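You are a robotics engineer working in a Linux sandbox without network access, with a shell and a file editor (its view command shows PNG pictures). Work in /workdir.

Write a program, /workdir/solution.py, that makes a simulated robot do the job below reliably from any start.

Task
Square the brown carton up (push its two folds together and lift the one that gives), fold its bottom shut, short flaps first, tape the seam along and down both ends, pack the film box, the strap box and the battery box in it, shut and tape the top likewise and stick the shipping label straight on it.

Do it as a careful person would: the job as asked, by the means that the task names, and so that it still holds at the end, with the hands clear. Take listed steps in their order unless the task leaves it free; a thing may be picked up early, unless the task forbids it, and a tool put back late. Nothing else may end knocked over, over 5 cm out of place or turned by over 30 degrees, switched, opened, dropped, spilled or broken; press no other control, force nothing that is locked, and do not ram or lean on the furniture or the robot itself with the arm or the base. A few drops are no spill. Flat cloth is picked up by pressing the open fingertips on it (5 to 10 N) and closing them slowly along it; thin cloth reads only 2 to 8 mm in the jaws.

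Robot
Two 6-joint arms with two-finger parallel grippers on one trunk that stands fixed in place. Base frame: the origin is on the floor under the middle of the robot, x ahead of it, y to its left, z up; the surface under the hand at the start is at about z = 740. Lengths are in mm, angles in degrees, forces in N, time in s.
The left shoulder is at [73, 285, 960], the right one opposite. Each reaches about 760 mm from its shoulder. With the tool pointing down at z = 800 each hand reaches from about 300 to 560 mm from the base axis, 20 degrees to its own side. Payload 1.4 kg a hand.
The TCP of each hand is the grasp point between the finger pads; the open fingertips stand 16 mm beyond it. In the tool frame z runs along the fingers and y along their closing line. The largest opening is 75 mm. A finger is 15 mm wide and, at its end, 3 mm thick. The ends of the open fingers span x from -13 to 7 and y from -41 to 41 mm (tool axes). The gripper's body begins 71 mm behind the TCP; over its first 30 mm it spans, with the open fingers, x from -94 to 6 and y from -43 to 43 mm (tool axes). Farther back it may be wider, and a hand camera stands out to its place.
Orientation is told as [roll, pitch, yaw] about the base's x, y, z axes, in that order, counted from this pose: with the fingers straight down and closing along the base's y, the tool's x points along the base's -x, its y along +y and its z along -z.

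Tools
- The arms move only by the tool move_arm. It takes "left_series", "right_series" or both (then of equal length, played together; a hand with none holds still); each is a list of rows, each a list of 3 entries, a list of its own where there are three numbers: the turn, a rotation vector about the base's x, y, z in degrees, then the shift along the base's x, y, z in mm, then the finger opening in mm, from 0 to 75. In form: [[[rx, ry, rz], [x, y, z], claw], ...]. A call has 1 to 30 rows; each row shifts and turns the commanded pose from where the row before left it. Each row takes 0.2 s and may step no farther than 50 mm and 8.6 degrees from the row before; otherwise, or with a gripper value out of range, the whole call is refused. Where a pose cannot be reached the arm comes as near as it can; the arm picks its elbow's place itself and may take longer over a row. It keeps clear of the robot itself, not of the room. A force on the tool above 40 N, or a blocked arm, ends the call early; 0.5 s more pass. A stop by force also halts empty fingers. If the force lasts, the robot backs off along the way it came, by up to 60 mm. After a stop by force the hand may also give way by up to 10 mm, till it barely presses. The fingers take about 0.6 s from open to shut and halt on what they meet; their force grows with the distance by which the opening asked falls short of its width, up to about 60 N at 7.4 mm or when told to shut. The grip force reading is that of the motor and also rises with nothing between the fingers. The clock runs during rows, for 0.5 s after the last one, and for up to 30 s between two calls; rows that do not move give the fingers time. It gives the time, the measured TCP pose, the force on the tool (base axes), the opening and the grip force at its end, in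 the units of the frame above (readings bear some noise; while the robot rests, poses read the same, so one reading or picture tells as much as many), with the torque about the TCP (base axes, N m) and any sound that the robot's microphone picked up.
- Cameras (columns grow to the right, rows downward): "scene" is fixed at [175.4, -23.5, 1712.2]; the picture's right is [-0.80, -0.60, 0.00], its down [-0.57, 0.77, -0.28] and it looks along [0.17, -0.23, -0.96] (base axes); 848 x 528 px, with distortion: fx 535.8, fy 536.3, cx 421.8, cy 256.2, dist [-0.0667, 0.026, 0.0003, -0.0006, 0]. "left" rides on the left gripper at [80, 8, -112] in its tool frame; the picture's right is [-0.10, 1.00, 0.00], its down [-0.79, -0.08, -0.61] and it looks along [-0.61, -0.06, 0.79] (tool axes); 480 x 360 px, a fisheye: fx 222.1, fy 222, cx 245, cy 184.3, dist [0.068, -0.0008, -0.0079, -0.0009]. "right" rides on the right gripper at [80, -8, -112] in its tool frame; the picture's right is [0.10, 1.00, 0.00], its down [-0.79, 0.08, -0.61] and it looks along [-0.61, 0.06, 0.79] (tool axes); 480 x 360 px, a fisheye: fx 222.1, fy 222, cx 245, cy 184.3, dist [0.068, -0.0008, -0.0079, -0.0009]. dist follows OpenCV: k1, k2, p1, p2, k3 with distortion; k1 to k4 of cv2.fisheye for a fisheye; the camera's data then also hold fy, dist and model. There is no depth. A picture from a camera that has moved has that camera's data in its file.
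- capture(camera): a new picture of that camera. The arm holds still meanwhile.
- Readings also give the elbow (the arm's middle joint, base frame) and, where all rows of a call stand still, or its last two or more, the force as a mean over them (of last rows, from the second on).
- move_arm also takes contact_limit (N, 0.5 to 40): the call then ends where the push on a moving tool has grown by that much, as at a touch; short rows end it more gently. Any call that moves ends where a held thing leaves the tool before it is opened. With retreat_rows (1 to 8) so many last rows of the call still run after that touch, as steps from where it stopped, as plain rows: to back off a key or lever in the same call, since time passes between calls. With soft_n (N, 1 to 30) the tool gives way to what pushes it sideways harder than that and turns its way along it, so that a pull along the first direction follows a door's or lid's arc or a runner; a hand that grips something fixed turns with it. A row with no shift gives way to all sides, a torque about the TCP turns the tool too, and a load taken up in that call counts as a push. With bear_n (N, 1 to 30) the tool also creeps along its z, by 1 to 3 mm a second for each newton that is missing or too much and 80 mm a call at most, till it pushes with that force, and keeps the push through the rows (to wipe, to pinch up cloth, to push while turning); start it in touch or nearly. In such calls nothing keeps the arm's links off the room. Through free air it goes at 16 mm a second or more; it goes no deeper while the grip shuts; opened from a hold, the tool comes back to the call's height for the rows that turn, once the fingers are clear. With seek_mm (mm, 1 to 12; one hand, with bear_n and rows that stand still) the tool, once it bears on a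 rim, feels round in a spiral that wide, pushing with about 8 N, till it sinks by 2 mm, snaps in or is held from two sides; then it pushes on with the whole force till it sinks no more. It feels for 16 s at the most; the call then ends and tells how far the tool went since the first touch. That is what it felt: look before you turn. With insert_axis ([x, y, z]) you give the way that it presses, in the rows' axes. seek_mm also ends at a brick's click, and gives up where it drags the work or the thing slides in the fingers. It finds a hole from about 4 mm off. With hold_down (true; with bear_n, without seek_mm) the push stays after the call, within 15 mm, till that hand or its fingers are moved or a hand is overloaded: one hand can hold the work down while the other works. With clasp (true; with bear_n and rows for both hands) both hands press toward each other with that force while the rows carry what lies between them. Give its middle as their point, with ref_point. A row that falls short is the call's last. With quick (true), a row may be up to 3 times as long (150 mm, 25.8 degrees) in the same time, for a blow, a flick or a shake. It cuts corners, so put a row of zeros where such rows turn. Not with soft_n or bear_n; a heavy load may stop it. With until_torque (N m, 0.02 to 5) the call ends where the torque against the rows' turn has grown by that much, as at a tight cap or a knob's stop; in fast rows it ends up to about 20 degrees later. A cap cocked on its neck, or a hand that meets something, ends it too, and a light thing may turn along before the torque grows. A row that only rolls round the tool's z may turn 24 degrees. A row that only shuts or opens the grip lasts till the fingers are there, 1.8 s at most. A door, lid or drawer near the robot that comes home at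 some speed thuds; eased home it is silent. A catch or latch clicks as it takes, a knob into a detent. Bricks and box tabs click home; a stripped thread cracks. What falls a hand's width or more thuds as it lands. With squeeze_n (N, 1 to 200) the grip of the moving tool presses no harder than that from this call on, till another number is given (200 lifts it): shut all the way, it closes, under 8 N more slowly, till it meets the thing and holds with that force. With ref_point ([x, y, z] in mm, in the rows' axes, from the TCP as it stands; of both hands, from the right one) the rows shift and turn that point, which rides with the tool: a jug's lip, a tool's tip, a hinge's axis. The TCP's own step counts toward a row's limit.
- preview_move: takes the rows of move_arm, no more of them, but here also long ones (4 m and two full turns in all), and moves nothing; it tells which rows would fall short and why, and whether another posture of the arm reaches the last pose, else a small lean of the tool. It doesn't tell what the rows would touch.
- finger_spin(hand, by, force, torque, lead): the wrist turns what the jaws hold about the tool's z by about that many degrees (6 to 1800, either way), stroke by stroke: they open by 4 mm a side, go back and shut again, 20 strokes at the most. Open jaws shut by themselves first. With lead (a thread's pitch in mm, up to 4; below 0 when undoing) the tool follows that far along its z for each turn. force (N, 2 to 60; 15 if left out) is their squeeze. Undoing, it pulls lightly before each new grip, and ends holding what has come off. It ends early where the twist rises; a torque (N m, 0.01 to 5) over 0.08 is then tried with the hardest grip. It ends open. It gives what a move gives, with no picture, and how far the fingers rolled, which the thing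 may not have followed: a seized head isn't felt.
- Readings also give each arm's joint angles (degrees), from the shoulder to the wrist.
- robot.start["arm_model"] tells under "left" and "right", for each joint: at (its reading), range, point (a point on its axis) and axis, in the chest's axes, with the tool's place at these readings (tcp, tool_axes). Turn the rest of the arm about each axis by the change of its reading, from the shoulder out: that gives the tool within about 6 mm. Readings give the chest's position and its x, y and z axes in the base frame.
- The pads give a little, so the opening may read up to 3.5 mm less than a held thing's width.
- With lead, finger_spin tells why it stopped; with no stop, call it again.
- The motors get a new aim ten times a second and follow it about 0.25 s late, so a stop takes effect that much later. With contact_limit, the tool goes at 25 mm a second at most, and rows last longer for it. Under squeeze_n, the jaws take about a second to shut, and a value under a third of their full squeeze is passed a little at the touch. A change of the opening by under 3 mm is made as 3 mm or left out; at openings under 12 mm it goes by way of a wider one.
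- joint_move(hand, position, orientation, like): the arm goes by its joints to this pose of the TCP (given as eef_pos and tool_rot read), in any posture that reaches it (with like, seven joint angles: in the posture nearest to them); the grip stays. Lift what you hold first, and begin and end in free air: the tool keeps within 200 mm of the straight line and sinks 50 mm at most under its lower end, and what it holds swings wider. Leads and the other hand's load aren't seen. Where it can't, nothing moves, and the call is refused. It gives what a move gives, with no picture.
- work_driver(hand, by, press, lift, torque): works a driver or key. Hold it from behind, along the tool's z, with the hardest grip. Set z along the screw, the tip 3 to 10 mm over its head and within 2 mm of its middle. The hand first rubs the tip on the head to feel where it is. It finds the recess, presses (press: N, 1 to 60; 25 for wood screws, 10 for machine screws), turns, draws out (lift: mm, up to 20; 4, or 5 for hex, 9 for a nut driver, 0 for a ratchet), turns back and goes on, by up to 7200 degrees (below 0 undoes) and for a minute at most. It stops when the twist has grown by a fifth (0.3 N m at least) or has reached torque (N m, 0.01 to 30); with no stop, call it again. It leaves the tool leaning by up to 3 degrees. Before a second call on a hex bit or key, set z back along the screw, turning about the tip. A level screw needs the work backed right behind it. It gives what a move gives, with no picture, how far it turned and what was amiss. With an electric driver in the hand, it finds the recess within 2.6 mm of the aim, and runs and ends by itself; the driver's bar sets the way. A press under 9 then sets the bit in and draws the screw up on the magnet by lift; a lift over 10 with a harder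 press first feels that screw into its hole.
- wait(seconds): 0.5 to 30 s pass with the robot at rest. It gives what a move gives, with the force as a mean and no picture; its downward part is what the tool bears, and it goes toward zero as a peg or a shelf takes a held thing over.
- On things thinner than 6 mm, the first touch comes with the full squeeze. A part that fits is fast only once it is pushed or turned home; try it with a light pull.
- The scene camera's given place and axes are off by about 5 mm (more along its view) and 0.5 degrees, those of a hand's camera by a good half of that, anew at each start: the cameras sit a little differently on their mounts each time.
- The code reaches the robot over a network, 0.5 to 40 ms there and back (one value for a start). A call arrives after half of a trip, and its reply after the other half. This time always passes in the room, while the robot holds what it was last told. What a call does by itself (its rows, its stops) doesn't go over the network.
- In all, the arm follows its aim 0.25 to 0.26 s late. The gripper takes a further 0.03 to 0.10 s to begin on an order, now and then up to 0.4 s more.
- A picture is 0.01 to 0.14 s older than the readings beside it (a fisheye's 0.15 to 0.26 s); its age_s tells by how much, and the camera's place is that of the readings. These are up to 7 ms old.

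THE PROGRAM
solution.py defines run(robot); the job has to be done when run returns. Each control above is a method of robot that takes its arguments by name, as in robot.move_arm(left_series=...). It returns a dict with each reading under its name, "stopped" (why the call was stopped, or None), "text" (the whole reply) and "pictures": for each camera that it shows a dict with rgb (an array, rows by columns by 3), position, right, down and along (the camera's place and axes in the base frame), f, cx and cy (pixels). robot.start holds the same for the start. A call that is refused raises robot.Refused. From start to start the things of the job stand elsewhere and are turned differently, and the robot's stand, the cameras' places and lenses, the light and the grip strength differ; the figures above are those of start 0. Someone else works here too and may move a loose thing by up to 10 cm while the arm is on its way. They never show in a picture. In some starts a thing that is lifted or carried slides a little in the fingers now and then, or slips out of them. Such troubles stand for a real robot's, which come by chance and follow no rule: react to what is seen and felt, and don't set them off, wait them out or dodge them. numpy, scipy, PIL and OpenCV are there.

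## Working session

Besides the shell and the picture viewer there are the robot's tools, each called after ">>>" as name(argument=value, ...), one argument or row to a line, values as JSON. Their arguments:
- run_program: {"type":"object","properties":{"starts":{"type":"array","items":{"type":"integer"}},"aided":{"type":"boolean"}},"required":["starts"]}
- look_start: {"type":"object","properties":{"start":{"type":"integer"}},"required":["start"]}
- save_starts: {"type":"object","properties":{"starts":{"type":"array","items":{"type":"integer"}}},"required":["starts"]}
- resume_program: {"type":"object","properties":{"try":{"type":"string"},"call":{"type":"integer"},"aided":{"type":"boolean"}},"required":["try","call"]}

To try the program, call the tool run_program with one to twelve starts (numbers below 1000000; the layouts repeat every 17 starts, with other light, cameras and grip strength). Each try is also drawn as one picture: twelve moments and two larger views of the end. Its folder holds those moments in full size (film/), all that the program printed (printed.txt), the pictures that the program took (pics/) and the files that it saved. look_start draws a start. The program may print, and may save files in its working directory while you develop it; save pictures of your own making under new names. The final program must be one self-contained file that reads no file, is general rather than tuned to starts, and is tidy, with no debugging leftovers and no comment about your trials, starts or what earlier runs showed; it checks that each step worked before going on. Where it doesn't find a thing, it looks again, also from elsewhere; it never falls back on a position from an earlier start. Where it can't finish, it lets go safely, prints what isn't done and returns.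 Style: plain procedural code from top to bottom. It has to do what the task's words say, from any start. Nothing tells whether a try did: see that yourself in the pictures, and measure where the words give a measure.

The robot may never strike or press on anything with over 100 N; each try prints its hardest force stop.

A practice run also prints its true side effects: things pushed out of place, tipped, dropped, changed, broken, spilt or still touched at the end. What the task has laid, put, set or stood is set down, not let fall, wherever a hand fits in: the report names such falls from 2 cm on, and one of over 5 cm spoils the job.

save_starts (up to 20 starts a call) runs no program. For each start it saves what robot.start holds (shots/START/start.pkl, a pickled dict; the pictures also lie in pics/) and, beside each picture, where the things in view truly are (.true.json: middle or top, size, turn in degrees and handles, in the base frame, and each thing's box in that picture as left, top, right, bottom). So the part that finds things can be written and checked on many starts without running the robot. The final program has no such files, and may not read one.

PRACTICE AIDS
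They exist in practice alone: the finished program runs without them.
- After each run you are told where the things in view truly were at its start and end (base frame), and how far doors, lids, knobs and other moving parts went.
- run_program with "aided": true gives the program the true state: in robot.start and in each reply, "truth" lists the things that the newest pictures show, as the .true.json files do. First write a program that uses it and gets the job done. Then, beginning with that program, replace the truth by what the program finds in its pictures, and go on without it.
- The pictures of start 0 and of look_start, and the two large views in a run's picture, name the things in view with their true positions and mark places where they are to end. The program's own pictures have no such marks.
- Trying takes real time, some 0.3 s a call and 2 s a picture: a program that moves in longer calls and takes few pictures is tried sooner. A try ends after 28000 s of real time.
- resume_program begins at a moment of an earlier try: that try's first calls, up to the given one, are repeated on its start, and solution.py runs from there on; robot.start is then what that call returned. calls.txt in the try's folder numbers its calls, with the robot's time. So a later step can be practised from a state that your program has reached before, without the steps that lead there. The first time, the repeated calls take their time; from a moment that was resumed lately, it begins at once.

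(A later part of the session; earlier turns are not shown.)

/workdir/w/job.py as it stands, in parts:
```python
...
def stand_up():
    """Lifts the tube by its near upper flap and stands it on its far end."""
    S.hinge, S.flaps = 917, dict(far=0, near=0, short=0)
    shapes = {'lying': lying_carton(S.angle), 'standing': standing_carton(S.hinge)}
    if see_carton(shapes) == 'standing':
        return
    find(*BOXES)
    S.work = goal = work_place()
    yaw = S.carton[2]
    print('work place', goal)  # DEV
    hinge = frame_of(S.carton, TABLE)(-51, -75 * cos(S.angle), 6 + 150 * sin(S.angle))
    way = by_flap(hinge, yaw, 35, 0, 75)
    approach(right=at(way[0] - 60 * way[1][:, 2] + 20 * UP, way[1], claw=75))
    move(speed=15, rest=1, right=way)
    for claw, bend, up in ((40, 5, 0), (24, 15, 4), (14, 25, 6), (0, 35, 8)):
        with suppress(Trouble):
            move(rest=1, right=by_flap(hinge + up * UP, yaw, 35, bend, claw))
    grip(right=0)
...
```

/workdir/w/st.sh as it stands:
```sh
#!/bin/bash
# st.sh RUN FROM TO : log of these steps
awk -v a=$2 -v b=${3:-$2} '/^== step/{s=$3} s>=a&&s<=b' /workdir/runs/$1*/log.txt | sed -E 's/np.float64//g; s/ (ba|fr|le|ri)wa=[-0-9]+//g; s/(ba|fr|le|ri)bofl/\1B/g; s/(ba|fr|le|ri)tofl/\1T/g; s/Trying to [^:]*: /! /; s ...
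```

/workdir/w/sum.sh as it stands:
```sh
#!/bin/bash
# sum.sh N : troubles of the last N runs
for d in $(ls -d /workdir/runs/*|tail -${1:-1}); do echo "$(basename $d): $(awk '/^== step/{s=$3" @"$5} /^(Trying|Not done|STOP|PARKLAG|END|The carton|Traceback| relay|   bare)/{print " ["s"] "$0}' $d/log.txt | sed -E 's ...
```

>>> run_program(
  starts=[68,69,70,56,57,58],
  aided=true,
)

```text
start 68: the program ran to its end; ended at 882 s after 417 calls; force stops 0; side effects: none; picture: runs/097_start68/film.png
truly, at the start (base frame, mm): brown carton middle [317.0, -256.0, 742.0], turned -66.0 degrees; film box middle [485.0, -88.0, 759.0], turned 177.0 degrees; brown carton inside top [276.0, -274.0, 818.0], turned -66.0 degrees; strap box middle [314.0, -70.0, 760.0], turned 33.0 degrees; battery box middle [304.0, 76.0, 755.0], turned 45.0 degrees; shipping label middle [493.0, 83.0, 815.0], turned -116.0 degrees; brown carton back bottom flap middle [298.0, -429.0, 751.0], turned to 0.0 degrees (shut 90.0, open 0.0); brown carton back wall middle [379.0, -392.0, 751.0], turned to 178.0 degrees (shut 90.0, open 0.0); brown carton front bottom flap middle [236.0, -293.0, 742.0], turned to 0.0 degrees (shut 90.0, open 0.0); brown carton back top flap middle [460.0, -355.0, 751.0], turned to 0.0 degrees (shut 90.0, open 0.0); brown carton left bottom flap middle [225.0, -259.0, 748.0], turned to 0.0 degrees (shut 90.0, open 0.0); brown carton left wall middle [302.0, -224.0, 748.0], turned to 2.0 degrees (shut 90.0, open 0.0); brown carton front top flap middle [398.0, -219.0, 742.0], turned to 0.0 degrees (shut 90.0, open 0.0); brown carton left top flap middle [380.0, -189.0, 748.0], turned to 0.0 degrees (shut 90.0, open 0.0); red tape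 gun middle [364.0, -666.0, 769.0], turned 10.0 degrees; label feeder middle [516.0, 72.0, 777.0], turned -116.0 degrees
truly, at the end (base frame, mm): brown carton middle [484.0, -258.0, 866.0], turned 94.0 degrees; film box middle [486.0, -87.0, 759.0], turned 178.0 degrees; brown carton inside top [407.0, -263.0, 911.0], turned 94.0 degrees; strap box middle [314.0, -70.0, 760.0], turned 33.0 degrees; battery box middle [304.0, 76.0, 755.0], turned 45.0 degrees; shipping label middle [493.0, 83.0, 815.0], turned -116.0 degrees; red tape gun middle [273.0, -688.0, 767.0], turned 122.0 degrees
truly, parts that move: brown carton back bottom flap turns from 90 (shut) to 0 (open) degrees: 0 at the start, -19.6 to 90.1 on the way, 89.8 at the end; brown carton back wall turns from 90 (shut) to 0 (open) degrees: 178 at the start, 45 to 178 on the way, 92.6 at the end; brown carton front bottom flap turns from 90 (shut) to 0 (open) degrees: 0 at the start, 0 to 90.3 on the way, 90.2 at the end; brown carton back top flap turns from 90 (shut) to 0 (open) degrees: 0 at the start, 0 to 5.3 on the way, 1 at the end; brown carton left bottom flap turns from 90 (shut) to 0 (open) degrees: 0 at the start, 0 to 157.1 on the way, 90.8 at the end; brown carton left wall turns from 90 (shut) to 0 (open) degrees: 2 at the start, 2 to 135 on the way, 87.4 at the end; brown carton front top flap turns from 90 (shut) to 0 (open) degrees: 0 at the start, 0 to 5.3 on the way, 0.1 at the end; brown carton left top flap turns from 90 (shut) to 0 (open) degrees: 0 at the start, 0 to 1.1 on the way, 0.7 at the end

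start 69: the program ran to its end; ended at 858 s after 418 calls; force stops 0; side effects: none; picture: runs/097_start69/film.png
truly, at the start (base frame, mm): brown carton middle [489.0, -273.0, 742.0], turned -110.0 degrees; film box middle [607.0, -103.0, 759.0], turned -176.0 degrees; brown carton inside top [447.0, -258.0, 818.0], turned -110.0 degrees; strap box middle [463.0, -73.0, 760.0], turned 5.0 degrees; battery box middle [518.0, 119.0, 755.0], turned 5.0 degrees; shipping label middle [705.0, 29.0, 815.0], turned -98.0 degrees; brown carton back bottom flap middle [355.0, -384.0, 751.0], turned to 0.0 degrees (shut 90.0, open 0.0); brown carton front bottom flap middle [406.0, -243.0, 742.0], turned to 0.0 degrees (shut 90.0, open 0.0); brown carton left bottom flap middle [421.0, -211.0, 748.0], turned to 0.0 degrees (shut 90.0, open 0.0); brown carton right bottom flap middle [347.0, -418.0, 744.0], turned to -0.0 degrees (shut 90.0, open 0.0); brown carton back wall middle [439.0, -414.0, 751.0], turned to 178.0 degrees (shut 90.0, open 0.0); brown carton left wall middle [501.0, -240.0, 748.0], turned to 2.0 degrees (shut 90.0, open 0.0); brown carton back top flap middle [522.0, -444.0, 751.0], turned to 0.0 degrees (shut 90.0, open 0.0); brown carton front top flap middle [573.0, -303.0, 742.0], turned to 0.0 degrees (shut 90.0, open 0.0); brown carton left top flap middle [581.0, -269.0, 748.0], turned to 0.0 degrees (shut 90.0, open 0.0)
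truly, at the end (base frame, mm): brown carton middle [459.0, -233.0, 866.0], turned 104.0 degrees; film box middle [608.0, -102.0, 759.0], turned -177.0 degrees; brown carton inside top [385.0, -252.0, 911.0], turned 104.0 degrees; strap box middle [459.0, -68.0, 760.0], turned -2.0 degrees; battery box middle [518.0, 119.0, 755.0], turned 5.0 degrees; shipping label middle [705.0, 29.0, 815.0], turned -98.0 degrees
truly, parts that move: brown carton back bottom flap turns from 90 (shut) to 0 (open) degrees: 0 at the start, -19.4 to 89.9 on the way, 89.6 at the end; brown carton front bottom flap turns from 90 (shut) to 0 (open) degrees: 0 at the start, -0.1 to 90.3 on the way, 90.2 at the end; brown carton left bottom flap turns from 90 (shut) to 0 (open) degrees: 0 at the start, 0 to 152.3 on the way, 89.9 at the end; brown carton right bottom flap turns from 90 (shut) to 0 (open) degrees: -0 at the start, -1.2 to 159.5 on the way, 92.6 at the end; brown carton back wall turns from 90 (shut) to 0 (open) degrees: 178 at the start, 45 to 178 on the way, 92.6 at the end; brown carton left wall turns from 90 (shut) to 0 (open) degrees: 2 at the start, 2 to 135 on the way, 87.4 at the end; brown carton back top flap turns from 90 (shut) to 0 (open) degrees: 0 at the start, -0.1 to 6.5 on the way, -0 at the end; brown carton front top flap turns from 90 (shut) to 0 (open) degrees: 0 at the start, -0.6 to 1.2 on the way, 1 at the end

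start 70: the program ran to its end; ended at 758 s after 352 calls; force stops 0; side effects: none; picture: runs/097_start70/film.png
truly, at the start (base frame, mm): brown carton middle [450.0, -255.0, 742.0], turned -90.0 degrees; film box middle [575.0, -94.0, 759.0], turned 159.0 degrees; brown carton inside top [405.0, -255.0, 818.0], turned -90.0 degrees; strap box middle [371.0, -16.0, 760.0], turned -1.0 degrees; battery box middle [455.0, 103.0, 755.0], turned -18.0 degrees; shipping label middle [555.0, 50.0, 815.0], turned -90.0 degrees; brown carton back bottom flap middle [361.0, -405.0, 751.0], turned to 0.0 degrees (shut 90.0, open 0.0); brown carton front bottom flap middle [361.0, -255.0, 742.0], turned to 0.0 degrees (shut 90.0, open 0.0); brown carton left bottom flap middle [365.0, -220.0, 748.0], turned to 0.0 degrees (shut 90.0, open 0.0); brown carton back wall middle [450.0, -405.0, 751.0], turned to 178.0 degrees (shut 90.0, open 0.0); brown carton left wall middle [450.0, -220.0, 748.0], turned to 2.0 degrees (shut 90.0, open 0.0); brown carton back top flap middle [539.0, -405.0, 751.0], turned to 0.0 degrees (shut 90.0, open 0.0); brown carton front top flap middle [539.0, -255.0, 742.0], turned to 0.0 degrees (shut 90.0, open 0.0); brown carton left top flap middle [535.0, -220.0, 748.0], turned to 0.0 degrees (shut 90.0, open 0.0); red tape gun middle [464.0, -666.0, 769.0], turned 10.0 degrees
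truly, at the end (base frame, mm): film box middle [576.0, -92.0, 759.0], turned 160.0 degrees; strap box middle [371.0, -16.0, 760.0], turned -1.0 degrees; battery box middle [455.0, 103.0, 755.0], turned -18.0 degrees; shipping label middle [555.0, 50.0, 815.0], turned -90.0 degrees; brown carton left top flap middle [297.0, -365.0, 819.0], turned to 1.2 degrees (shut 90.0, open 0.0); brown carton back top flap middle [280.0, -251.0, 895.0], turned to 0.9 degrees (shut 90.0, open 0.0)
truly, parts that move: brown carton back bottom flap turns from 90 (shut) to 0 (open) degrees: 0 at the start, -22.4 to 89.8 on the way, 89.6 at the end; brown carton front bottom flap turns from 90 (shut) to 0 (open) degrees: 0 at the start, 0 to 90.3 on the way, 90.2 at the end; brown carton left bottom flap turns from 90 (shut) to 0 (open) degrees: 0 at the start, 0 to 156.1 on the way, 90.3 at the end; brown carton back wall turns from 90 (shut) to 0 (open) degrees: 178 at the start, 45 to 178 on the way, 92.6 at the end; brown carton left wall turns from 90 (shut) to 0 (open) degrees: 2 at the start, 2 to 135 on the way, 87.4 at the end; brown carton back top flap turns from 90 (shut) to 0 (open) degrees: 0 at the start, 0 to 6.2 on the way, 0.9 at the end; brown carton front top flap turns from 90 (shut) to 0 (open) degrees: 0 at the start, -0.6 to 1.4 on the way, 0.5 at the end; brown carton left top flap turns from 90 (shut) to 0 (open) degrees: 0 at the start, 0 to 2.1 on the way, 1.2 at the end

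start 56: the program ran to its end; ended at 820 s after 390 calls; force stops 0; side effects: none; picture: runs/097_start56/film.png
truly, at the start (base frame, mm): brown carton middle [360.0, -220.0, 742.0], turned -78.0 degrees; film box middle [563.0, -100.0, 759.0], turned -13.0 degrees; brown carton inside top [316.0, -230.0, 818.0], turned -78.0 degrees; strap box middle [355.0, -21.0, 760.0], turned -143.0 degrees; battery box middle [267.0, 148.0, 755.0], turned -52.0 degrees; shipping label middle [496.0, 157.0, 815.0], turned -104.0 degrees; brown carton left bottom flap middle [270.0, -204.0, 748.0], turned to 0.0 degrees (shut 90.0, open 0.0); brown carton front bottom flap middle [273.0, -239.0, 742.0], turned to 0.0 degrees (shut 90.0, open 0.0); brown carton left wall middle [353.0, -186.0, 748.0], turned to 2.0 degrees (shut 90.0, open 0.0); brown carton left top flap middle [436.0, -168.0, 748.0], turned to 0.0 degrees (shut 90.0, open 0.0); brown carton front top flap middle [447.0, -202.0, 742.0], turned to 0.0 degrees (shut 90.0, open 0.0); brown carton back bottom flap middle [305.0, -385.0, 751.0], turned to 0.0 degrees (shut 90.0, open 0.0); brown carton back wall middle [392.0, -367.0, 751.0], turned to 178.0 degrees (shut 90.0, open 0.0); brown carton back top flap middle [478.0, -348.0, 751.0], turned to 0.0 degrees (shut 90.0, open 0.0); label feeder middle [521.0, 151.0, 777.0], turned -104.0 degrees
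truly, at the end (base frame, mm): brown carton middle [355.0, -200.0, 792.0], turned 88.0 degrees; film box middle [631.0, -92.0, 759.0], turned 1.0 degrees; brown carton inside top [432.0, -202.0, 748.0], turned 88.0 degrees; strap box middle [397.0, -205.0, 767.0], turned -92.0 degrees; battery box middle [267.0, 148.0, 755.0], turned -52.0 degrees; shipping label middle [496.0, 157.0, 815.0], turned -104.0 degrees
truly, parts that move: brown carton left bottom flap turns from 90 (shut) to 0 (open) degrees: 0 at the start, 0 to 154.7 on the way, 89.8 at the end; brown carton front bottom flap turns from 90 (shut) to 0 (open) degrees: 0 at the start, 0 to 90.3 on the way, 90.1 at the end; brown carton left wall turns from 90 (shut) to 0 (open) degrees: 2 at the start, 2 to 135 on the way, 87.7 at the end; brown carton left top flap turns from 90 (shut) to 0 (open) degrees: 0 at the start, -2.1 to 1.5 on the way, -1.4 at the end; brown carton front top flap turns from 90 (shut) to 0 (open) degrees: 0 at the start, -0.6 to 1.3 on the way, -0.2 at the end; brown carton back bottom flap turns from 90 (shut) to 0 (open) degrees: 0 at the start, -15.3 to 90 on the way, 89.7 at the end; brown carton back wall turns from 90 (shut) to 0 (open) degrees: 178 at the start, 45 to 178 on the way, 92.3 at the end; brown carton back top flap turns from 90 (shut) to 0 (open) degrees: 0 at the start, -1 to 6.6 on the way, -1 at the end

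start 57: the program ran to its end; ended at 842 s after 395 calls; force stops 0; side effects: none; picture: runs/097_start57/film.png
truly, at the start (base frame, mm): brown carton middle [400.0, -205.0, 742.0], turned -90.0 degrees; film box middle [585.0, -34.0, 759.0], turned -140.0 degrees; brown carton inside top [355.0, -205.0, 818.0], turned -90.0 degrees; strap box middle [379.0, -10.0, 760.0], turned -82.0 degrees; battery box middle [251.0, 42.0, 755.0], turned 142.0 degrees; shipping label middle [505.0, 100.0, 815.0], turned -90.0 degrees; brown carton back bottom flap middle [311.0, -355.0, 751.0], turned to 0.0 degrees (shut 90.0, open 0.0); brown carton front bottom flap middle [311.0, -205.0, 742.0], turned to 0.0 degrees (shut 90.0, open 0.0); brown carton left bottom flap middle [315.0, -170.0, 748.0], turned to 0.0 degrees (shut 90.0, open 0.0); brown carton back wall middle [400.0, -355.0, 751.0], turned to 178.0 degrees (shut 90.0, open 0.0); brown carton left wall middle [400.0, -170.0, 748.0], turned to 2.0 degrees (shut 90.0, open 0.0); brown carton back top flap middle [489.0, -355.0, 751.0], turned to 0.0 degrees (shut 90.0, open 0.0); brown carton front top flap middle [489.0, -205.0, 742.0], turned to 0.0 degrees (shut 90.0, open 0.0); brown carton left top flap middle [485.0, -170.0, 748.0], turned to 0.0 degrees (shut 90.0, open 0.0); label feeder middle [531.0, 100.0, 777.0], turned -90.0 degrees; red tape gun middle [414.0, -616.0, 769.0], turned 10.0 degrees
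truly, at the end (base frame, mm): brown carton middle [351.0, -208.0, 792.0], turned 86.0 degrees; film box middle [606.0, -42.0, 759.0], turned -138.0 degrees; brown carton inside top [428.0, -213.0, 748.0], turned 86.0 degrees; strap box middle [394.0, -205.0, 767.0], turned 86.0 degrees; battery box middle [251.0, 42.0, 755.0], turned 142.0 degrees; shipping label middle [505.0, 100.0, 815.0], turned -90.0 degrees
truly, parts that move: brown carton back bottom flap turns from 90 (shut) to 0 (open) degrees: 0 at the start, -8.8 to 90.1 on the way, 89.7 at the end; brown carton front bottom flap turns from 90 (shut) to 0 (open) degrees: 0 at the start, 0 to 90.3 on the way, 90.1 at the end; brown carton left bottom flap turns from 90 (shut) to 0 (open) degrees: 0 at the start, 0 to 153.6 on the way, 89.8 at the end; brown carton back wall turns from 90 (shut) to 0 (open) degrees: 178 at the start, 45 to 178 on the way, 92.6 at the end; brown carton left wall turns from 90 (shut) to 0 (open) degrees: 2 at the start, 2 to 135 on the way, 87.4 at the end; brown carton back top flap turns from 90 (shut) to 0 (open) degrees: 0 at the start, -1.3 to 7.4 on the way, -1.3 at the end; brown carton front top flap turns from 90 (shut) to 0 (open) degrees: 0 at the start, -0.3 to 5 on the way, -0.3 at the end; brown carton left top flap turns from 90 (shut) to 0 (open) degrees: 0 at the start, 0 to 1.9 on the way, 1.4 at the end

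start 58: the program ran to its end; ended at 1530 s after 705 calls; force stops 0; side effects: none; picture: runs/097_start58/film.png
truly, at the start (base frame, mm): brown carton middle [391.0, -138.0, 742.0], turned -86.0 degrees; film box middle [529.0, 60.0, 759.0], turned 175.0 degrees; brown carton inside top [346.0, -141.0, 818.0], turned -86.0 degrees; strap box middle [367.0, 78.0, 760.0], turned 55.0 degrees; battery box middle [363.0, 308.0, 755.0], turned 100.0 degrees; shipping label middle [500.0, 229.0, 815.0], turned -72.0 degrees; brown carton left bottom flap middle [304.0, -109.0, 748.0], turned to 0.0 degrees (shut 90.0, open 0.0); brown carton front bottom flap middle [302.0, -144.0, 742.0], turned to 0.0 degrees (shut 90.0, open 0.0); brown carton left wall middle [388.0, -103.0, 748.0], turned to 2.0 degrees (shut 90.0, open 0.0); label feeder middle [525.0, 237.0, 777.0], turned -72.0 degrees; brown carton left top flap middle [473.0, -97.0, 748.0], turned to 0.0 degrees (shut 90.0, open 0.0); brown carton back bottom flap middle [313.0, -294.0, 751.0], turned to 0.0 degrees (shut 90.0, open 0.0); brown carton front top flap middle [480.0, -132.0, 742.0], turned to 0.0 degrees (shut 90.0, open 0.0); brown carton back wall middle [401.0, -288.0, 751.0], turned to 178.0 degrees (shut 90.0, open 0.0); brown carton back top flap middle [490.0, -281.0, 751.0], turned to 0.0 degrees (shut 90.0, open 0.0); carton leaflet middle [739.0, -114.0, 873.0], turned -79.0 degrees
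truly, at the end (base frame, mm): brown carton middle [489.0, -178.0, 792.0], turned -87.0 degrees; shipping label middle [445.0, -187.0, 845.0], turned -176.0 degrees
truly, parts that move: brown carton left bottom flap turns from 90 (shut) to 0 (open) degrees: 0 at the start, 0 to 152.8 on the way, 89.7 at the end; brown carton front bottom flap turns from 90 (shut) to 0 (open) degrees: 0 at the start, -1.5 to 90.3 on the way, 90 at the end; brown carton left wall turns from 90 (shut) to 0 (open) degrees: 2 at the start, 2 to 135 on the way, 89 at the end; brown carton left top flap turns from 90 (shut) to 0 (open) degrees: 0 at the start, -2.3 to 132.4 on the way, 89.9 at the end; brown carton back bottom flap turns from 90 (shut) to 0 (open) degrees: 0 at the start, -21 to 90 on the way, 90 at the end; brown carton front top flap turns from 90 (shut) to 0 (open) degrees: 0 at the start, -1.3 to 90.3 on the way, 90.2 at the end; brown carton back wall turns from 90 (shut) to 0 (open) degrees: 178 at the start, 45 to 178 on the way, 91 at the end; brown carton back top flap turns from 90 (shut) to 0 (open) degrees: 0 at the start, -1.1 to 90 on the way, 89.7 at the end
```

```bash
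cd /workdir/w; N=22 W=130 ./sum.sh 6
```

```text
097_start56:  [3 @111] STOP row 2 (right hand): the held thing left the tool
      4  [14 @380] ! the film box is out of reach.
 [14 @380] Not done: pack the second long box; pack the battery box; slide the carton to where it can be shut; fold the short top 
 [14 @380] END t 806.0 calls 390
097_start57:  [3 @98] STOP row 2 (right hand): the held thing left the tool
 [7 @169]    bare 0.032 0.025
 [12 @295] PARKLAG left [-2 7 14]
 [13 @330]  relay strap box 25 left 180 (40, 0, 0) [360.   0. 180.]
 [14 @370]  relay film box 4 left 0 (0, 0, -20) [390.   0. 150.]
 [14 @370] ! the film box is not in the fingers.
 [14 @370] STOP ["left hand out of reach, approached as far as the arm can: row 1 (row 1: the arm can't take that pose from this p
      3  [14 @370] ! the film box is out of reach.
 [14 @370] Not done: pack the second long box; pack the battery box; slide the carton to where it can be shut; fold the short top 
 [14 @370] END t 835.2 calls 395
097_start58:  [13 @325]  relay strap box 25 left 0 (0, 0, 0) [360.  90. 150.]
 [14 @366]  relay film box 24 left 180 (15, 0, 0) [450.  60. 150.]
 [15 @408]  relay battery box 24 left 0 (0, 0, 0) [300. 180. 150.]
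 [27 @671] The carton is packed, taped and labelled.
 [27 @671] END t 1529.6 calls 705
097_start68:  [2 @53] STOP row 6 (right hand): blocked
 [7 @169]    bare 0.035 0.016
 [10 @243] STOP row 1 (right hand): the held thing left the tool
 [10 @243] ! the tape gun has slipped out.
      3  [10 @243] ! the tape gun has moved.
 [10 @243] Not done: tape the other end of the bottom; lay the carton on its side; set it upright; pack the first long box; pack t
 [10 @243] END t 882.2 calls 417
097_start69:  [0 @0] ! the carton has moved.
 [3 @138] STOP row 2 (right hand): the held thing left the tool
 [7 @209]    bare 0.02 0.038
      3  [9 @271] ! it has not turned.
 [11 @348] STOP ["left hand out of reach, approached as far as the arm can: row 3 (row 3: the arm would meet the robot's body; sho
 [11 @348] ! an arm was stopped on its way.
 [11 @348] STOP ["left hand out of reach, approached as far as the arm can: row 3 (row 3: the arm would meet the robot's body; sho
 [11 @348] ! an arm was stopped on its way.
 [11 @348] STOP ["left hand out of reach, approached as far as the arm can: row 3 (row 3: the arm would meet the robot's body; sho
 [11 @348] ! an arm was stopped on its way.
 [11 @348] STOP ["left hand out of reach, approached as far as the arm can: row 2 (row 2: the arm would meet the robot's body; sho
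 [11 @348] ! an arm was stopped on its way.
 [11 @348] Not done: lay the carton on its side; set it upright; pack the first long box; pack the second long box; pack the batte
 [11 @348] END t 858.3 calls 418
097_start70:  [2 @53] STOP row 6 (right hand): blocked
 [3 @91] STOP row 2 (right hand): the held thing left the tool
 [7 @162]    bare 0.027 0.024
 [12 @288] STOP ["left hand out of reach, approached as far as the arm can: row 1 (row 1: the arm would meet the robot's body; sho
 [12 @288] ! an arm was stopped on its way.
 [12 @288] STOP ["left hand out of reach, approached as far as the arm can: row 1 (row 1: the arm would meet the robot's body; sho
 [12 @288] ! an arm was stopped on its way.
 [12 @288] STOP ["left hand out of reach, approached as far as the arm can: row 1 (row 1: the arm would meet the robot's body; sho
 [12 @288] ! an arm was stopped on its way.
 [12 @288] STOP ["left hand out of reach, approached as far as the arm can: row 1 (row 1: the arm would meet the robot's body; sho
 [12 @288] ! an arm was stopped on its way.
 [12 @288] Not done: set it upright; pack the first long box; pack the second long box; pack the battery box; slide the carton to 
 [12 @288] END t 758.1 calls 352
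```

```bash
cd /workdir/w; N=60 W=200 ./st.sh 097_start69 8 11; echo; N=40 W=260 ./st.sh 097_start70 11 12
```

```text
== step 8 call 255 t 512.8
  scene [399 -233 8] q0.88 standing  [321 -244 866] -82.0 90
 l tip[509 -170 889] err[1 1 5][-1 0 0] F[-6 3 1] w0.0
 r tip[333 -334 884] err[1 2 0][0 -1 0] F[4 -4 2] w0.0
    spun  baB=90 baT=1 frB=90 leB=90 riB=93 [415 -176 866] -180.0 90
  scene [408 -250 -89] q0.86 standing  [415 -176 866] -180.0 90
== step 9 call 271 t 554.1
  scene [406 -250 -89] q0.85 standing  [415 -176 866] -180.0 90
 l tip[473 -134 887] err[-1 2 3][0 0 0] F[-9 6 0] w0.0
 r tip[367 -371 882] err[1 0 -2][0 0 0] F[6 -1 0] w0.0
    spun  baB=90 baT=1 frB=90 leB=90 riB=93 [396 -193 866] 130.0 90
  scene [332 -235 -139] q0.85 standing  baB=90 [396 -193 866] 130.0 90
! it has not turned.
  scene [333 -235 -139] q0.86 standing  baB=90 [396 -193 866] 130.0 90
 l tip[473 -134 885] err[-1 2 1][0 0 0] F[-9 6 0] w0.0
 r tip[366 -373 881] err[0 -2 -3][-1 0 0] F[6 -2 1] w0.0
    spun  baB=90 frB=90 leB=90 riB=93 [459 -234 866] 103.0 90
  scene [383 -244 -166] q0.82 standing  [459 -234 866] 103.0 90
! it has not turned.
  scene [383 -242 -166] q0.82 standing  [459 -234 866] 103.0 90
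 l tip[474 -134 886] err[0 2 2][0 0 -1] F[-9 6 0] w0.0
 r tip[366 -374 882] err[0 -3 -2][-1 0 0] F[5 -2 1] w0.0
    spun  baB=90 frB=90 leB=90 riB=93 [463 -239 866] 101.0 90
  scene [387 -246 -168] q0.83 standing  [463 -239 866] 101.0 90
! it has not turned.
  scene [387 -246 -168] q0.83 standing  [463 -239 866] 101.0 90
 l tip[474 -134 885] err[0 2 1][0 0 0] F[-7 5 -1] w0.0
 r tip[366 -375 881] err[0 -4 -3][-1 0 0] F[3 -4 0] w0.0
    spun  baB=90 frB=90 leB=90 riB=93 [464 -242 866] 101.0 90
  scene [388 -248 -169] q0.84 standing  [464 -242 866] 101.0 90
== step 10 call 319 t 659.5
  scene [388 -248 12] q0.84 standing  [464 -242 866] 101.0 90
  see tape gun right [514 -654 15] q0.72  true [510 -661 769] 15.0
 r tip[463 -690 753] err[-1 -4 -1][-1 0 0] F[-1 0 4] w21.8
 roller [0 -118 -40] [5 -10 -2] 21.8 1 left [1 2 2] 54
 roller [1 -118 -25] [0 -6 -9] 21.8 2 left [1 2 2] 48
 roller [3 -119 -7] [1 -7 -7] 21.8 3 left [1 2 2] 48
 roller [4 -105 22] [2 -4 -1] 21.8 3 left [4 4 0] 26
 roller [4 -94 17] [-3 -2 8] 21.8 4 left [3 4 -1] 35
 roller [4 41 18] [3 -3 5] 21.8 7 left [4 5 -2] 22
    taped  baB=90 frB=90 frT=1 leB=90 riB=93 [459 -233 866] 104.0 90
heard ['heard: rip', 'heard: rip', 'heard: rip', 'heard: rip', 'heard: rip, rip, rip', 'heard: rip, snap']
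== step 11 call 348 t 728.8
  scene [409 -244 15] q0.72 lying  [459 -233 866] 104.0 90
   plain 0.188
  scene [384 -246 15] q0.82 standing  [459 -233 866] 104.0 90
clasp {'left': ((-2.4552252398730445), -55, 35), 'right': ((27.592156535678356), -75, 55)}
STOP ["left hand out of reach, approached as far as the arm can: row 3 (row 3: the arm would meet the robot's body; short by 7.0 mm and 1.0 degrees)"]
! an arm was stopped on its way.
UNREACH right [ 352. -436. 1070.] [ -52.   22.   81.  117.   19. -125.]
  scene [409 -245 15] q0.72 lying  [459 -233 866] 104.0 90
   plain 0.185
  scene [384 -246 15] q0.82 standing  [459 -233 866] 104.0 90
clasp {'left': ((-2.7212460214219334), -55, 35), 'right': ((27.592156535678356), -75, 55)}
STOP ["left hand out of reach, approached as far as the arm can: row 3 (row 3: the arm would meet the robot's body; short by 8.0 mm and 2.0 degrees)"]
! an arm was stopped on its way.
UNREACH right [ 353. -434. 1070.] [ -52.   21.   83.  116.   18. -129.]
  scene [408 -244 15] q0.72 lying  [459 -233 866] 104.0 90
   plain 0.183
  scene [384 -246 15] q0.83 standing  [459 -233 866] 104.0 90

== step 11 call 265 t 589.1
  scene [424 -245 4] q0.77 lying  [475 -244 866] 94.0 90
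   plain 0.174
  scene [394 -241 4] q0.91 standing  [475 -244 866] 94.0 90
clasp {'left': ((27.58515998719028), -45, 45), 'right': ((26.71747266860853), -75, 55)}
 l tip[352 -129 868] err[-2 -1 2][-1 0 -1] F[-5 15 1] w0.0
 r tip[366 -348 864] err[-5 6 -2][2 1 0] F[1 -9 0] w0.0
    clasp  baB=90 frB=90 leB=90 leT=1 riB=92 [476 -241 867] 94.0 90
 l tip[420 -130 853] err[0 -4 5][-2 0 0] F[-12 12 1] w0.0
 r tip[419 -346 854] err[-1 7 6][2 1 -1] F[-8 -3 1] w0.0
    carried  baB=90 frB=90 leB=90 leT=1 [370 -246 764] 89.0 25
  scene [360 -236 7] q0.90 lying  leT=1
   plain 0.0
== step 12 call 288 t 636.4
  scene [359 -236 6] q0.90 lying  leT=1
   plain 0.0
clasp {'left': ((3.920222804878108), -55, 35), 'right': ((32.74662398255011), -70, 55)}
STOP ["left hand out of reach, approached as far as the arm can: row 1 (row 1: the arm would meet the robot's body; short by 9.0 mm and 3.0 degrees)"]
! an arm was stopped on its way.
UNREACH right [ 300. -429. 1070.] [ -61.    1.  101.   99.   16. -118.]
  scene [359 -236 6] q0.90 lying  leT=1
   plain 0.0
clasp {'left': ((1.8638123250323417), -55, 35), 'right': ((32.74969558026677), -70, 55)}
STOP ["left hand out of reach, approached as far as the arm can: row 1 (row 1: the arm would meet the robot's body; short by 11.0 mm and 4.0 degrees)"]
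! an arm was stopped on its way.
UNREACH right [ 304. -432. 1070.] [ -61.    3.  100.  100.   16. -119.]
  scene [359 -237 6] q0.90 lying  leT=1
   plain 0.0
clasp {'left': ((2.890660813249781), -55, 35), 'right': ((32.75370193163149), -70, 55)}
STOP ["left hand out of reach, approached as far as the arm can: row 1 (row 1: the arm would meet the robot's body; short by 9.0 mm and 3.0 degrees)"]
! an arm was stopped on its way.
UNREACH right [ 302. -432. 1070.] [ -61.    3.  100.  101.   16. -121.]
  scene [359 -237 6] q0.90 lying  leT=1
   plain 0.0
clasp {'left': ((1.8638123250323417), -55, 35), 'right': ((32.76091301127371), -70, 55)}
STOP ["left hand out of reach, approached as far as the arm can: row 1 (row 1: the arm would meet the robot's body; short by 10.0 mm and 3.0 degrees)"]
! an arm was stopped on its way.
UNREACH right [ 304. -432. 1070.] [ -61.    3.  100.  100.   16. -120.]
Not done: set it upright; pack the first long box; pack the second long box; pack the battery box; slide the carton to where it can be shut; fold the short top flaps; fold the far top flap; fold the near top flap; tape one end of the top; turn the carton cross
END t 758.1 calls 352
```

```bash
cd /workdir/w; N=60 W=160 ./st.sh 097_start68 10; ls ../runs/097_start68 | head -80 | tr '\n' ' '; cat vs.py vp.py vc.py mont.py
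```

```text
== step 10 call 243 t 525.8
  scene [399 -278 2] q0.88 standing  [484 -282 866] 92.0 90
  see tape gun right [360 -662 11] q0.82  true [364 -664 769] 11.0
 r tip[307 -690 753] err[-2 0 -1][-1 0 0] F[-1 0 4] w21.9
STOP row 1 (right hand): the held thing left the tool
! the tape gun has slipped out.
  see tape gun scene [268 -680 105] q0.37  true [273 -688 767] 122.0
  see tape gun right [574 -260 37] q0.28  true [273 -688 767] 122.0
  see tape gun left [262 -672 106] q0.44  true [273 -688 767] 122.0
  see tape gun right [574 -258 37] q0.28  true [273 -688 767] 122.0
  see tape gun right [586 -278 82] q0.29  
  see tape gun left [548 26 123] q0.00  true [273 -688 767] 122.0
UNREACH right [ 292. -715. 1070.] [ -61.   50.   13.  117.   90. -168.]
UNREACH right [ 292. -715.  879.] [ -61.   42.   68.   71.   90. -168.]
UNREACH right [ 292. -715.  879.] [ -61.   42.   68.   71.   90. -168.]
  see tape gun right [268 -678 102] q0.02  true [273 -688 767] 122.0
UNREACH right [ 292. -715. 1070.] [ -61.   50.   13.  117.   90. -168.]
  see tape gun scene [268 -680 105] q0.37  true [273 -688 767] 122.0
  see tape gun right [575 -260 36] q0.28  true [273 -688 767] 122.0
  see tape gun left [260 -672 106] q0.43  true [273 -688 767] 122.0
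  see tape gun right [573 -261 35] q0.28  true [273 -688 767] 122.0
  see tape gun right [598 -166 -133] q0.31  
  see tape gun left [544 34 120] q0.00  true [273 -688 767] 122.0
! the tape gun has moved.
  see tape gun scene [268 -680 105] q0.37  true [273 -688 767] 122.0
  see tape gun right [574 -260 36] q0.28  true [273 -688 767] 122.0
  see tape gun left [260 -673 106] q0.44  true [273 -688 767] 122.0
  see tape gun right [572 -258 33] q0.28  true [273 -688 767] 122.0
  see tape gun right [601 -170 -135] q0.31  
  see tape gun left [450 -196 -93] q0.01  true [273 -688 767] 122.0
UNREACH right [ 290. -717. 1070.] [ -61.   50.   13.  117.   90. -167.]
UNREACH right [ 290. -717.  879.] [ -61.   42.   68.   71.   90. -168.]
UNREACH right [ 290. -717.  879.] [ -61.   42.   68.   71.   90. -168.]
  see tape gun right [268 -678 101] q0.03  true [273 -688 767] 122.0
UNREACH right [ 290. -717. 1070.] [ -61.   50.   13.  117.   90. -167.]
  see tape gun scene [268 -680 105] q0.37  true [273 -688 767] 122.0
  see tape gun right [574 -262 35] q0.29  true [273 -688 767] 122.0
  see tape gun left [261 -674 106] q0.44  true [273 -688 767] 122.0
  see tape gun right [578 -259 38] q0.27  true [273 -688 767] 122.0
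  see tape gun right [600 -162 -134] q0.30  
  see tape gun left [436 -198 -102] q0.01  true [273 -688 767] 122.0
! the tape gun has moved.
  see tape gun scene [268 -680 105] q0.37  true [273 -688 767] 122.0
  see tape gun right [575 -259 38] q0.27  true [273 -688 767] 122.0
  see tape gun left [262 -671 106] q0.44  true [273 -688 767] 122.0
  see tape gun right [600 -190 -100] q0.26  true [273 -688 767] 122.0
  see tape gun right [604 -137 -148] q0.32  
  see tape gun left [436 -198 -103] q0.01  true [273 -688 767] 122.0
UNREACH right [ 292. -715. 1070.] [ -61.   50.   13.  117.   90. -167.]
UNREACH right [ 292. -715.  879.] [ -61.   42.   68.   71.   90. -167.]
UNREACH right [ 292. -715.  879.] [ -61.   42.   68.   71.   90. -167.]
  see tape gun right [268 -679 102] q0.02  true [273 -688 767] 122.0
UNREACH right [ 292. -715. 1070.] [ -61.   50.   13.  117.   90. -167.]
  see tape gun scene [268 -680 105] q0.37  true [273 -688 767] 122.0
  see tape gun right [574 -262 35] q0.28  true [273 -688 767] 122.0
  see tape gun left [260 -670 106] q0.45  true [273 -688 767] 122.0
  see tape gun right [572 -262 36] q0.28  true [273 -688 767] 122.0
  see tape gun right [604 -170 -136] q0.31  
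  see tape gun left [448 -190 -90] q0.02  true [273 -688 767] 122.0
! the tape gun has moved.
D.pkl calls.txt film film.png log.txt pics printed.txt s01_135.png s02_see.png s03_see.png s04_stand.png s05_see.png s06_see.png s07_arc.png s08_short.png s09_see.png s10_down.png s11_see.png s12_down.png s13_see.png s14_hold.png s15_taped.png s16_taped.png s17_see.png s18_spun.png s19_see.png s20_see.png s21_spun.png s22_see.png s23_see.png solution.py """offline test of the standing carton's pose on recorded scene pictures. usage: vs.py run-globs"""
import sys,glob,re,pickle,os
from see import *
import see,dbg
from dbg import I
from multiprocessing import Pool
def tones(p):
    r,g,b=np.log(cv2.GaussianBlur(p['rgb'].astype(np.float32),(0,0),0.7)+4).transpose(2,0,1)
    return (np.dstack([r-g,b-g,g])-p['teal']).astype(np.float32)
def cases(d):
    Dk=pickle.load(open(d+'/D.pkl','rb'));steps=[(int(m[1]),int(m[2])) for m in re.finditer(r'== step (\d+) call (\d+)',open(d+'/log.txt').read())]
    for n,c in steps:
        if n<4 or n in(12,24,25) or n>27: continue
        p=next((p for p in Dk['pics'] if p['call']>c and p['camera']=='scene'),None)
        if p is None or 'brown carton' not in p['truth']: continue
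        k=n if n<12 else (n-13 if n>=17 else 4)
        fl=dict(far=0,near=0,short=0) if k==4 else dict(far=0,near=0,short=90) if k==5 else dict(far=46,near=0,short=90) if k==6 else dict(far=46,near=46,short=90) if k==7 else dict(far=90,near=90,short=90)
        t=p['truth']['brown carton'];y=t['yaw']+(90 if n<12 else -90)
        tr=np.r_[(vec(*t['centre'])+Rz(y)@vec(77,0,0))[:2],y]
        if k>7 or abs((y+180)%360-180)>90: tr[2]=(y+110)%180-110
        yield d.split('/')[-1][-2:],n,placed(dict(p,tones=tones(p)),Dk['errors']['scene']),917 if n<12 else 846,fl,tr
def one(c):
    d,n,p,h,fl,tr=c;sh=standing_carton(h,**fl)
    pl,q=(see.locate_carton if hasattr(see,'locate_carton') else locate)(p,sh,tr+(9,-7,3),40,12)
    if os.environ.get('PIC'):
        dbg.D.k=0;dbg.crop(p,vec(*pl[:2],850),230,f'{d}_{n:02d}',dbg.overlay(p,sh,pl))
    return d,n,pl-tr,q
if __name__=='__main__':
    os.makedirs('/tmp/vs',exist_ok=True)
    C=[c for g in sys.argv[1:] for d in sorted(glob.glob('/workdir/runs/'+g+'*')) for c in cases(d)]
    os.chdir('/tmp/vs');R=Pool(4).map(one,C);last=None
    for d,n,e,q in R:
        if d!=last: print(f'\n{d}:',end='');last=d
        print(f' {n}{I(e)}{q*100:.0f}',end='')
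    E=np.array([r[2] for r in R]);print('\nmean',E.mean(0).round(1),'sd',E.std(0).round(1),'max',abs(E).max(0).round(1))
import sys,glob,re,pickle,os
from see import *
from vs import tones
from dbg import I
from multiprocessing import Pool
def cases(d):
    Dk=pickle.load(open(d+'/D.pkl','rb'));steps=[(int(m[1]),int(m[2])) for m in re.finditer(r'== step (\d+) call (\d+)',open(d+'/log.txt').read())]
    for n,c in steps:
        if n not in (11,12,13): continue
        p=next((p for p in Dk['pics'] if p['call']>c and p['camera']=='scene'),None)
        if p: yield d.split('/')[-1][-2:],n,placed(dict(p,tones=tones(p)),Dk['errors']['scene'])
def one(c):
    d,n,p=c;o=[]
    for sh in (lying_carton(90,55),standing_carton(917,90,90,90),standing_carton(846)):
        pl,q=locate(p,sh,vec(420,-220,0),100,12);o.append((pl,q))
    P=frame_of(o[0][0],898)(block(range(-110,41,2),range(-98,99,2),(0,))).reshape(76,99,3)
    t=sample(p['tones'],project(p,P));g=np.linalg.norm(t[3:,3:]-t[:-3,:-3],axis=2);g2=np.linalg.norm(t[3:,:-3]-t[:-3,3:],axis=2);g=np.maximum(g,g2)
    return f"{d} {n} "+' '.join('%.2f'%q for pl,q in o)+' edges %.3f %.3f spread %.2f'%((g>.2).mean(),(g>.3).mean(),np.linalg.norm(np.subtract(*np.percentile(t,(92,8),axis=(0,1)))))
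if __name__=='__main__':
    C=[c for g in sys.argv[1:] for d in sorted(glob.glob('/workdir/runs/'+g+'*')) if os.path.exists(d+'/D.pkl') for c in cases(d)]
    print('\n'.join(sorted(Pool(2).map(one,C),key=lambda s:s[3:5])))
import glob,pickle,json,sys
from see import *
from dbg import I
from multiprocessing import Pool
def one(f):
    k=f.split('/')[-2];st=pickle.load(open(f,'rb'));S.teal={};p=dict(st['pictures']['scene'],camera='scene')
    p['place'],p['turn']=np.array(p['position']),np.array([p['right'],p['down'],p['along']]).T
    p['tones']=tones_of(p['rgb'],'scene');p=placed(p,np.zeros(6))
    T={t['name']:t for t in (lambda j:j if isinstance(j,list) else j['things'])(json.load(open(f.replace('start.pkl','pics/000_scene.true.json'))))}
    o={}
    for n,m,dy in (('film box',0,0),('strap box',0,0),('battery box',0,0),('label','shipping label',90),('tape gun','red tape gun',0)):
        t=T.get(m or n)
        if t: pl=vec(*t['centre'][:2],t['yaw']+dy);o[n]=fit(p,SHAPES[n],pl)[1]
    t=T.get('brown carton')
    if t: o['carton']=fit(p,FLAT_CARTON,vec(*t['centre'][:2],t['yaw']+90))[1]
    return int(k),S.teal['scene'],o,coloured(p['tones'],'table').mean()
if __name__=='__main__':
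    R=Pool(2).map(one,glob.glob('/workdir/shots/*/start.pkl'));pickle.dump(R,open('/tmp/vc.pkl','wb'))
    A=np.array([r[1] for r in R]);print(np.percentile(A,(0,5,25,50,75,95,100),axis=0).T.round(2).tolist())
    for key in (lambda r:r[1][0],lambda r:r[1][1],lambda r:r[1][2]):
        R.sort(key=key)
        for k,t,o,a in R[:2]+R[-3:]: print(k,*['%.2f'%x for x in t],'%.2f'%a,{n[:2]:int(100*q) for n,q in o.items()})
import sys,cv2,numpy as np
def mont(files,out,cols=3,scale=1.0):
    ims=[cv2.imread(f) for f in files]
    ims=[cv2.resize(i,None,fx=scale,fy=scale,interpolation=cv2.INTER_CUBIC if scale>1 else cv2.INTER_AREA) for i in ims]
    h=max(i.shape[0] for i in ims);w=max(i.shape[1] for i in ims)
    rows=(len(ims)+cols-1)//cols
    M=np.zeros((rows*h,cols*w,3),np.uint8)
    for k,i in enumerate(ims):
        M[k//cols*h:k//cols*h+i.shape[0],k%cols*w:k%cols*w+i.shape[1]]=i
        cv2.putText(M,files[k][-28:],(k%cols*w+3,k//cols*h+14),0,0.45,(0,255,255),1)
    cv2.imwrite(out,M)
if __name__=='__main__':
    mont(sys.argv[4:],sys.argv[1],int(sys.argv[2]),float(sys.argv[3]))
```

```bash
cd /workdir/runs/097_start68; sed -n 240,262p calls.txt | cut -c1-220; ls pics | sed -n 1,200p | grep png | tr '\n' ' ' | cut -c1-1800
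```

```text
240 517.7 s move_arm
241 524.3 s move_arm
242 525.8 s move_arm
243 525.8 s capture
244 525.9 s capture
245 529.1 s move_arm
246 531.7 s move_arm
247 532.8 s move_arm
248 532.8 s capture
249 535.4 s move_arm
250 537.3 s move_arm
251 538.6 s move_arm
252 540.9 s move_arm
253 547.6 s move_arm
254 550.9 s move_arm
255 552.4 s move_arm
256 552.4 s capture
257 558.6 s move_arm
258 560.7 s move_arm
259 562.1 s move_arm
260 562.8 s joint_move
261 563.5 s joint_move
262 566.8 s move_arm
000_left.png 000_right.png 000_scene.png 003_scene.png 004_scene.png 010_left.png 015_left.png 020_left.png 026_left.png 031_left.png 039_right.png 045_right.png 050_right.png 055_right.png 060_right.png 063_scene.png 065_scene.png 066_scene.png 070_scene.png 078_scene.png 082_scene.png 089_scene.png 094_scene.png 119_scene.png 124_scene.png 125_scene.png 126_scene.png 129_scene.png 139_scene.png 144_scene.png 145_scene.png 149_scene.png 152_scene.png 155_scene.png 160_scene.png 164_scene.png 171_scene.png 180_scene.png 184_scene.png 191_scene.png 200_scene.png 201_scene.png 205_right.png 214_scene.png 216_scene.png 221_scene.png 227_scene.png 236_scene.png 248_scene.png 252_scene.png 255_scene.png 260_scene.png 261_scene.png 265_scene.png 267_scene.png 272_scene.png 273_scene.png 277_right.png 285_scene.png 297_scene.png 300_right.png 304_left.png 308_right.png 312_right.png 317_left.png 323_right.png 327_scene.png 330_right.png 334_left.png 338_right.png 342_right.png 347_left.png 349_scene.png 352_right.png 356_left.png 360_right.png 364_right.png 368_left.png 375_right.png 379_scene.png 382_right.png 386_left.png 390_right.png 394_right.png 398_left.png 400_scene.png 403_right.png 407_left.png 411_right.png 415_right.png 419_left.png 426_right.png 430_scene.png 433_right.png 437_left.png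 441_right.png 445_right.png 449_left.png 
```

```bash
cd /workdir/runs/097_start68; python3 ../../w/mont.py /tmp/a.png 2 0.9 pics/273_scene.png pics/285_scene.png pics/297_scene.png pics/304_left.png; grep -v '^$' printed.txt | head -20; sed -n 263,275p calls.txt
```

```text
263 568.2 s move_arm
264 569.5 s move_arm
265 570.8 s move_arm
266 577.3 s move_arm
267 580.6 s move_arm
268 580.7 s capture
269 583.2 s move_arm
270 584.4 s move_arm
271 584.4 s capture
272 586.7 s move_arm
273 591.3 s move_arm
274 592.4 s move_arm
275 592.4 s capture
```

View /tmp/a.png

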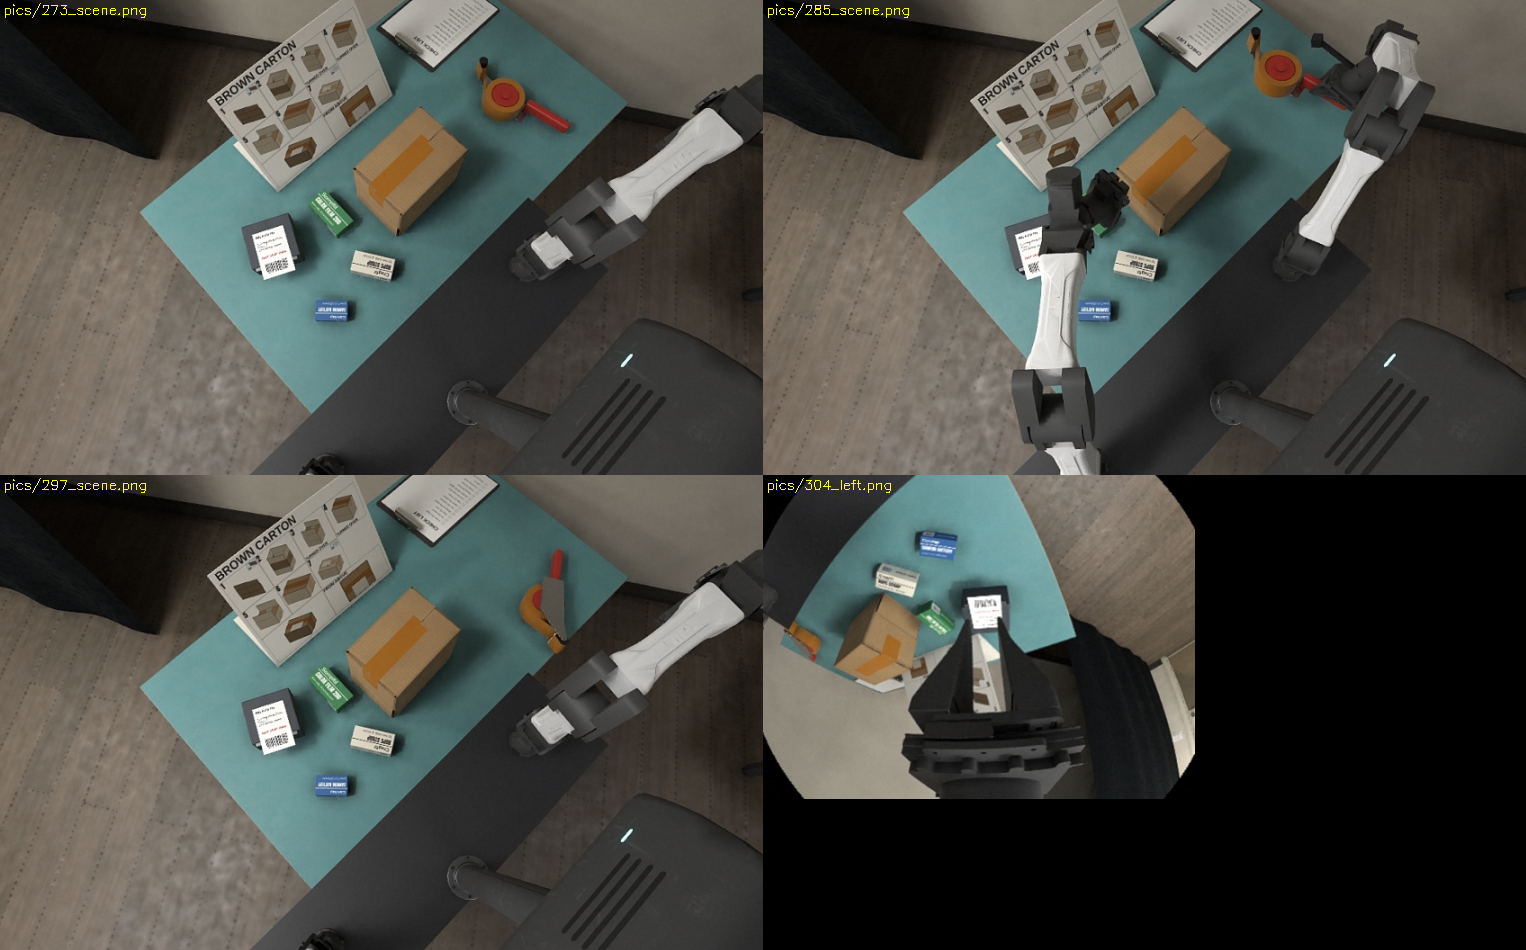

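```bash
cd /workdir/runs; for d in 09[3-7]*; do echo "$d: $(awk '/^== step/{s=$3} /work place/{printf "W%s ", $0} (s==8||s==9||s==10||s==11||s==12||s==13||s==21||s==22||s==23)&&/see carton/{match($0,/\[[^]]*\]/);v=substr($0,RSTART,RLENGTH); if(s!=p||v!=q)printf "%s%s", (s!=p?" |"s:""), v; p=s;q=v} /carried/{printf " T%s ",$NF}' $d/log.txt | sed 's/work place//; s/\. */ /g')" | cut -c1-520; done
```

```text
093_start35:  |8[402 -253 9][405 -249 6][398 -272 -90] |9[398 -272 -91][421 -271 -178] |10[420 -271 2]
094_start51: W [ 400 -270 0 ]  |8[394 -236 9][395 -274 -89] |9[396 -274 -90][395 -274 -177] |10[395 -274 3] |11[397 -274 6] Triwa=87 [415 -266 -1] |12[415 -266 -1] T41 [490 -272 -3][488 -272 -1] T90 [354 -266 -4] |13[354 -266 -4][350 -272 -1]
094_start52: W [ 420 -250 0 ]  |8[389 -233 9][398 -255 -89] |9[398 -255 -89][412 -251 -177] |10[412 -251 3][412 -249 0][412 -249 1][412 -249 0]
094_start53: 
094_start54: W [ 430 -180 0 ]  |8[407 -167 8][424 -183 -88] |9[424 -183 -88][427 -184 -174] |10[427 -184 5] |11[425 -185 9] T0 [446 -176 0] |12[446 -176 0] T95 [439 -176 3] |13[440 -176 3] |21[452 -179 6][415 -182 -87] |22[415 -182 -86][418 -184 -176] |23[418 -184 4]
094_start55: W [ 430 -180 0 ]  |8[419 -151 7][417 -180 -90] |9[417 -180 -90][420 -185 -177] |10[420 -185 3] |11[420 -188 6] T0 [442 -179 1] |12[441 -179 0] T90 [422 -177 0] |13[422 -178 0] |21[427 -174 3][400 -171 -80] |22[400 -171 -80][412 -180 -177] |23[412 -181 3]
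097_start56: W [ 430 -200 0 ]  |8[410 -194 5][420 -201 -90] |9[420 -202 -90][432 -203 -177] |10[432 -203 3] |11[472 -199 0][432 -202 5] T0 [448 -201 -2] |12[448 -201 -1] T90 [413 -198 -3][381 -201 -3][380 -201 -3] T90 [433 -206 -2] |13[433 -206 -2]
097_start57: W [ 420 -210 0 ]  |8[406 -194 9][407 -209 -88] |9[408 -209 -88][408 -207 -176] |10[408 -207 4] |11[444 -206 13][407 -204 7] T0 [432 -201 0] |12[432 -203 0] T143 [348 -200 3][317 -194 1][317 -194 0] T90 [426 -205 -3] |13[426 -205 -3]
097_start58: W [ 430 -180 0 ]  |8[424 -162 2][410 -182 -88] |9[410 -182 -88][424 -184 -177] |10[425 -184 3] |11[459 -176 3][425 -184 6] T33 [358 -176 0] |12[358 -178 -1] T90 [547 -184 -6][499 -184 -8] T90 [428 -180 -2] |13[428 -180 -2] |21[447 -190 2][415 -180 -87] |22[414 -180 -87][415 -184 -176] |23[415 -184 4]
097_start68: W [ 400 -280 0 ]  |8[391 -255 8][398 -281 -90] |9[398 -281 -90][399 -279 -178] |10[399 -278 2]
097_start69: W [ 420 -250 0 ]  |8[399 -233 8][408 -250 -89] |9[406 -250 -89][332 -235 -139][333 -235 -139][383 -244 -166][383 -242 -166][387 -246 -168][388 -248 -169] |10[388 -248 12] |11[409 -244 15][384 -246 15][409 -245 15][384 -246 15][408 -244 15][384 -246 15][409 -245 15][384 -246 16]
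097_start70: W [ 400 -240 0 ]  |8[391 -224 7][384 -242 -90] |9[384 -243 -90][393 -241 -179] |10[393 -241 1] |11[424 -245 4][394 -241 4] T25 [360 -236 7] |12[359 -236 6][359 -237 6]
```

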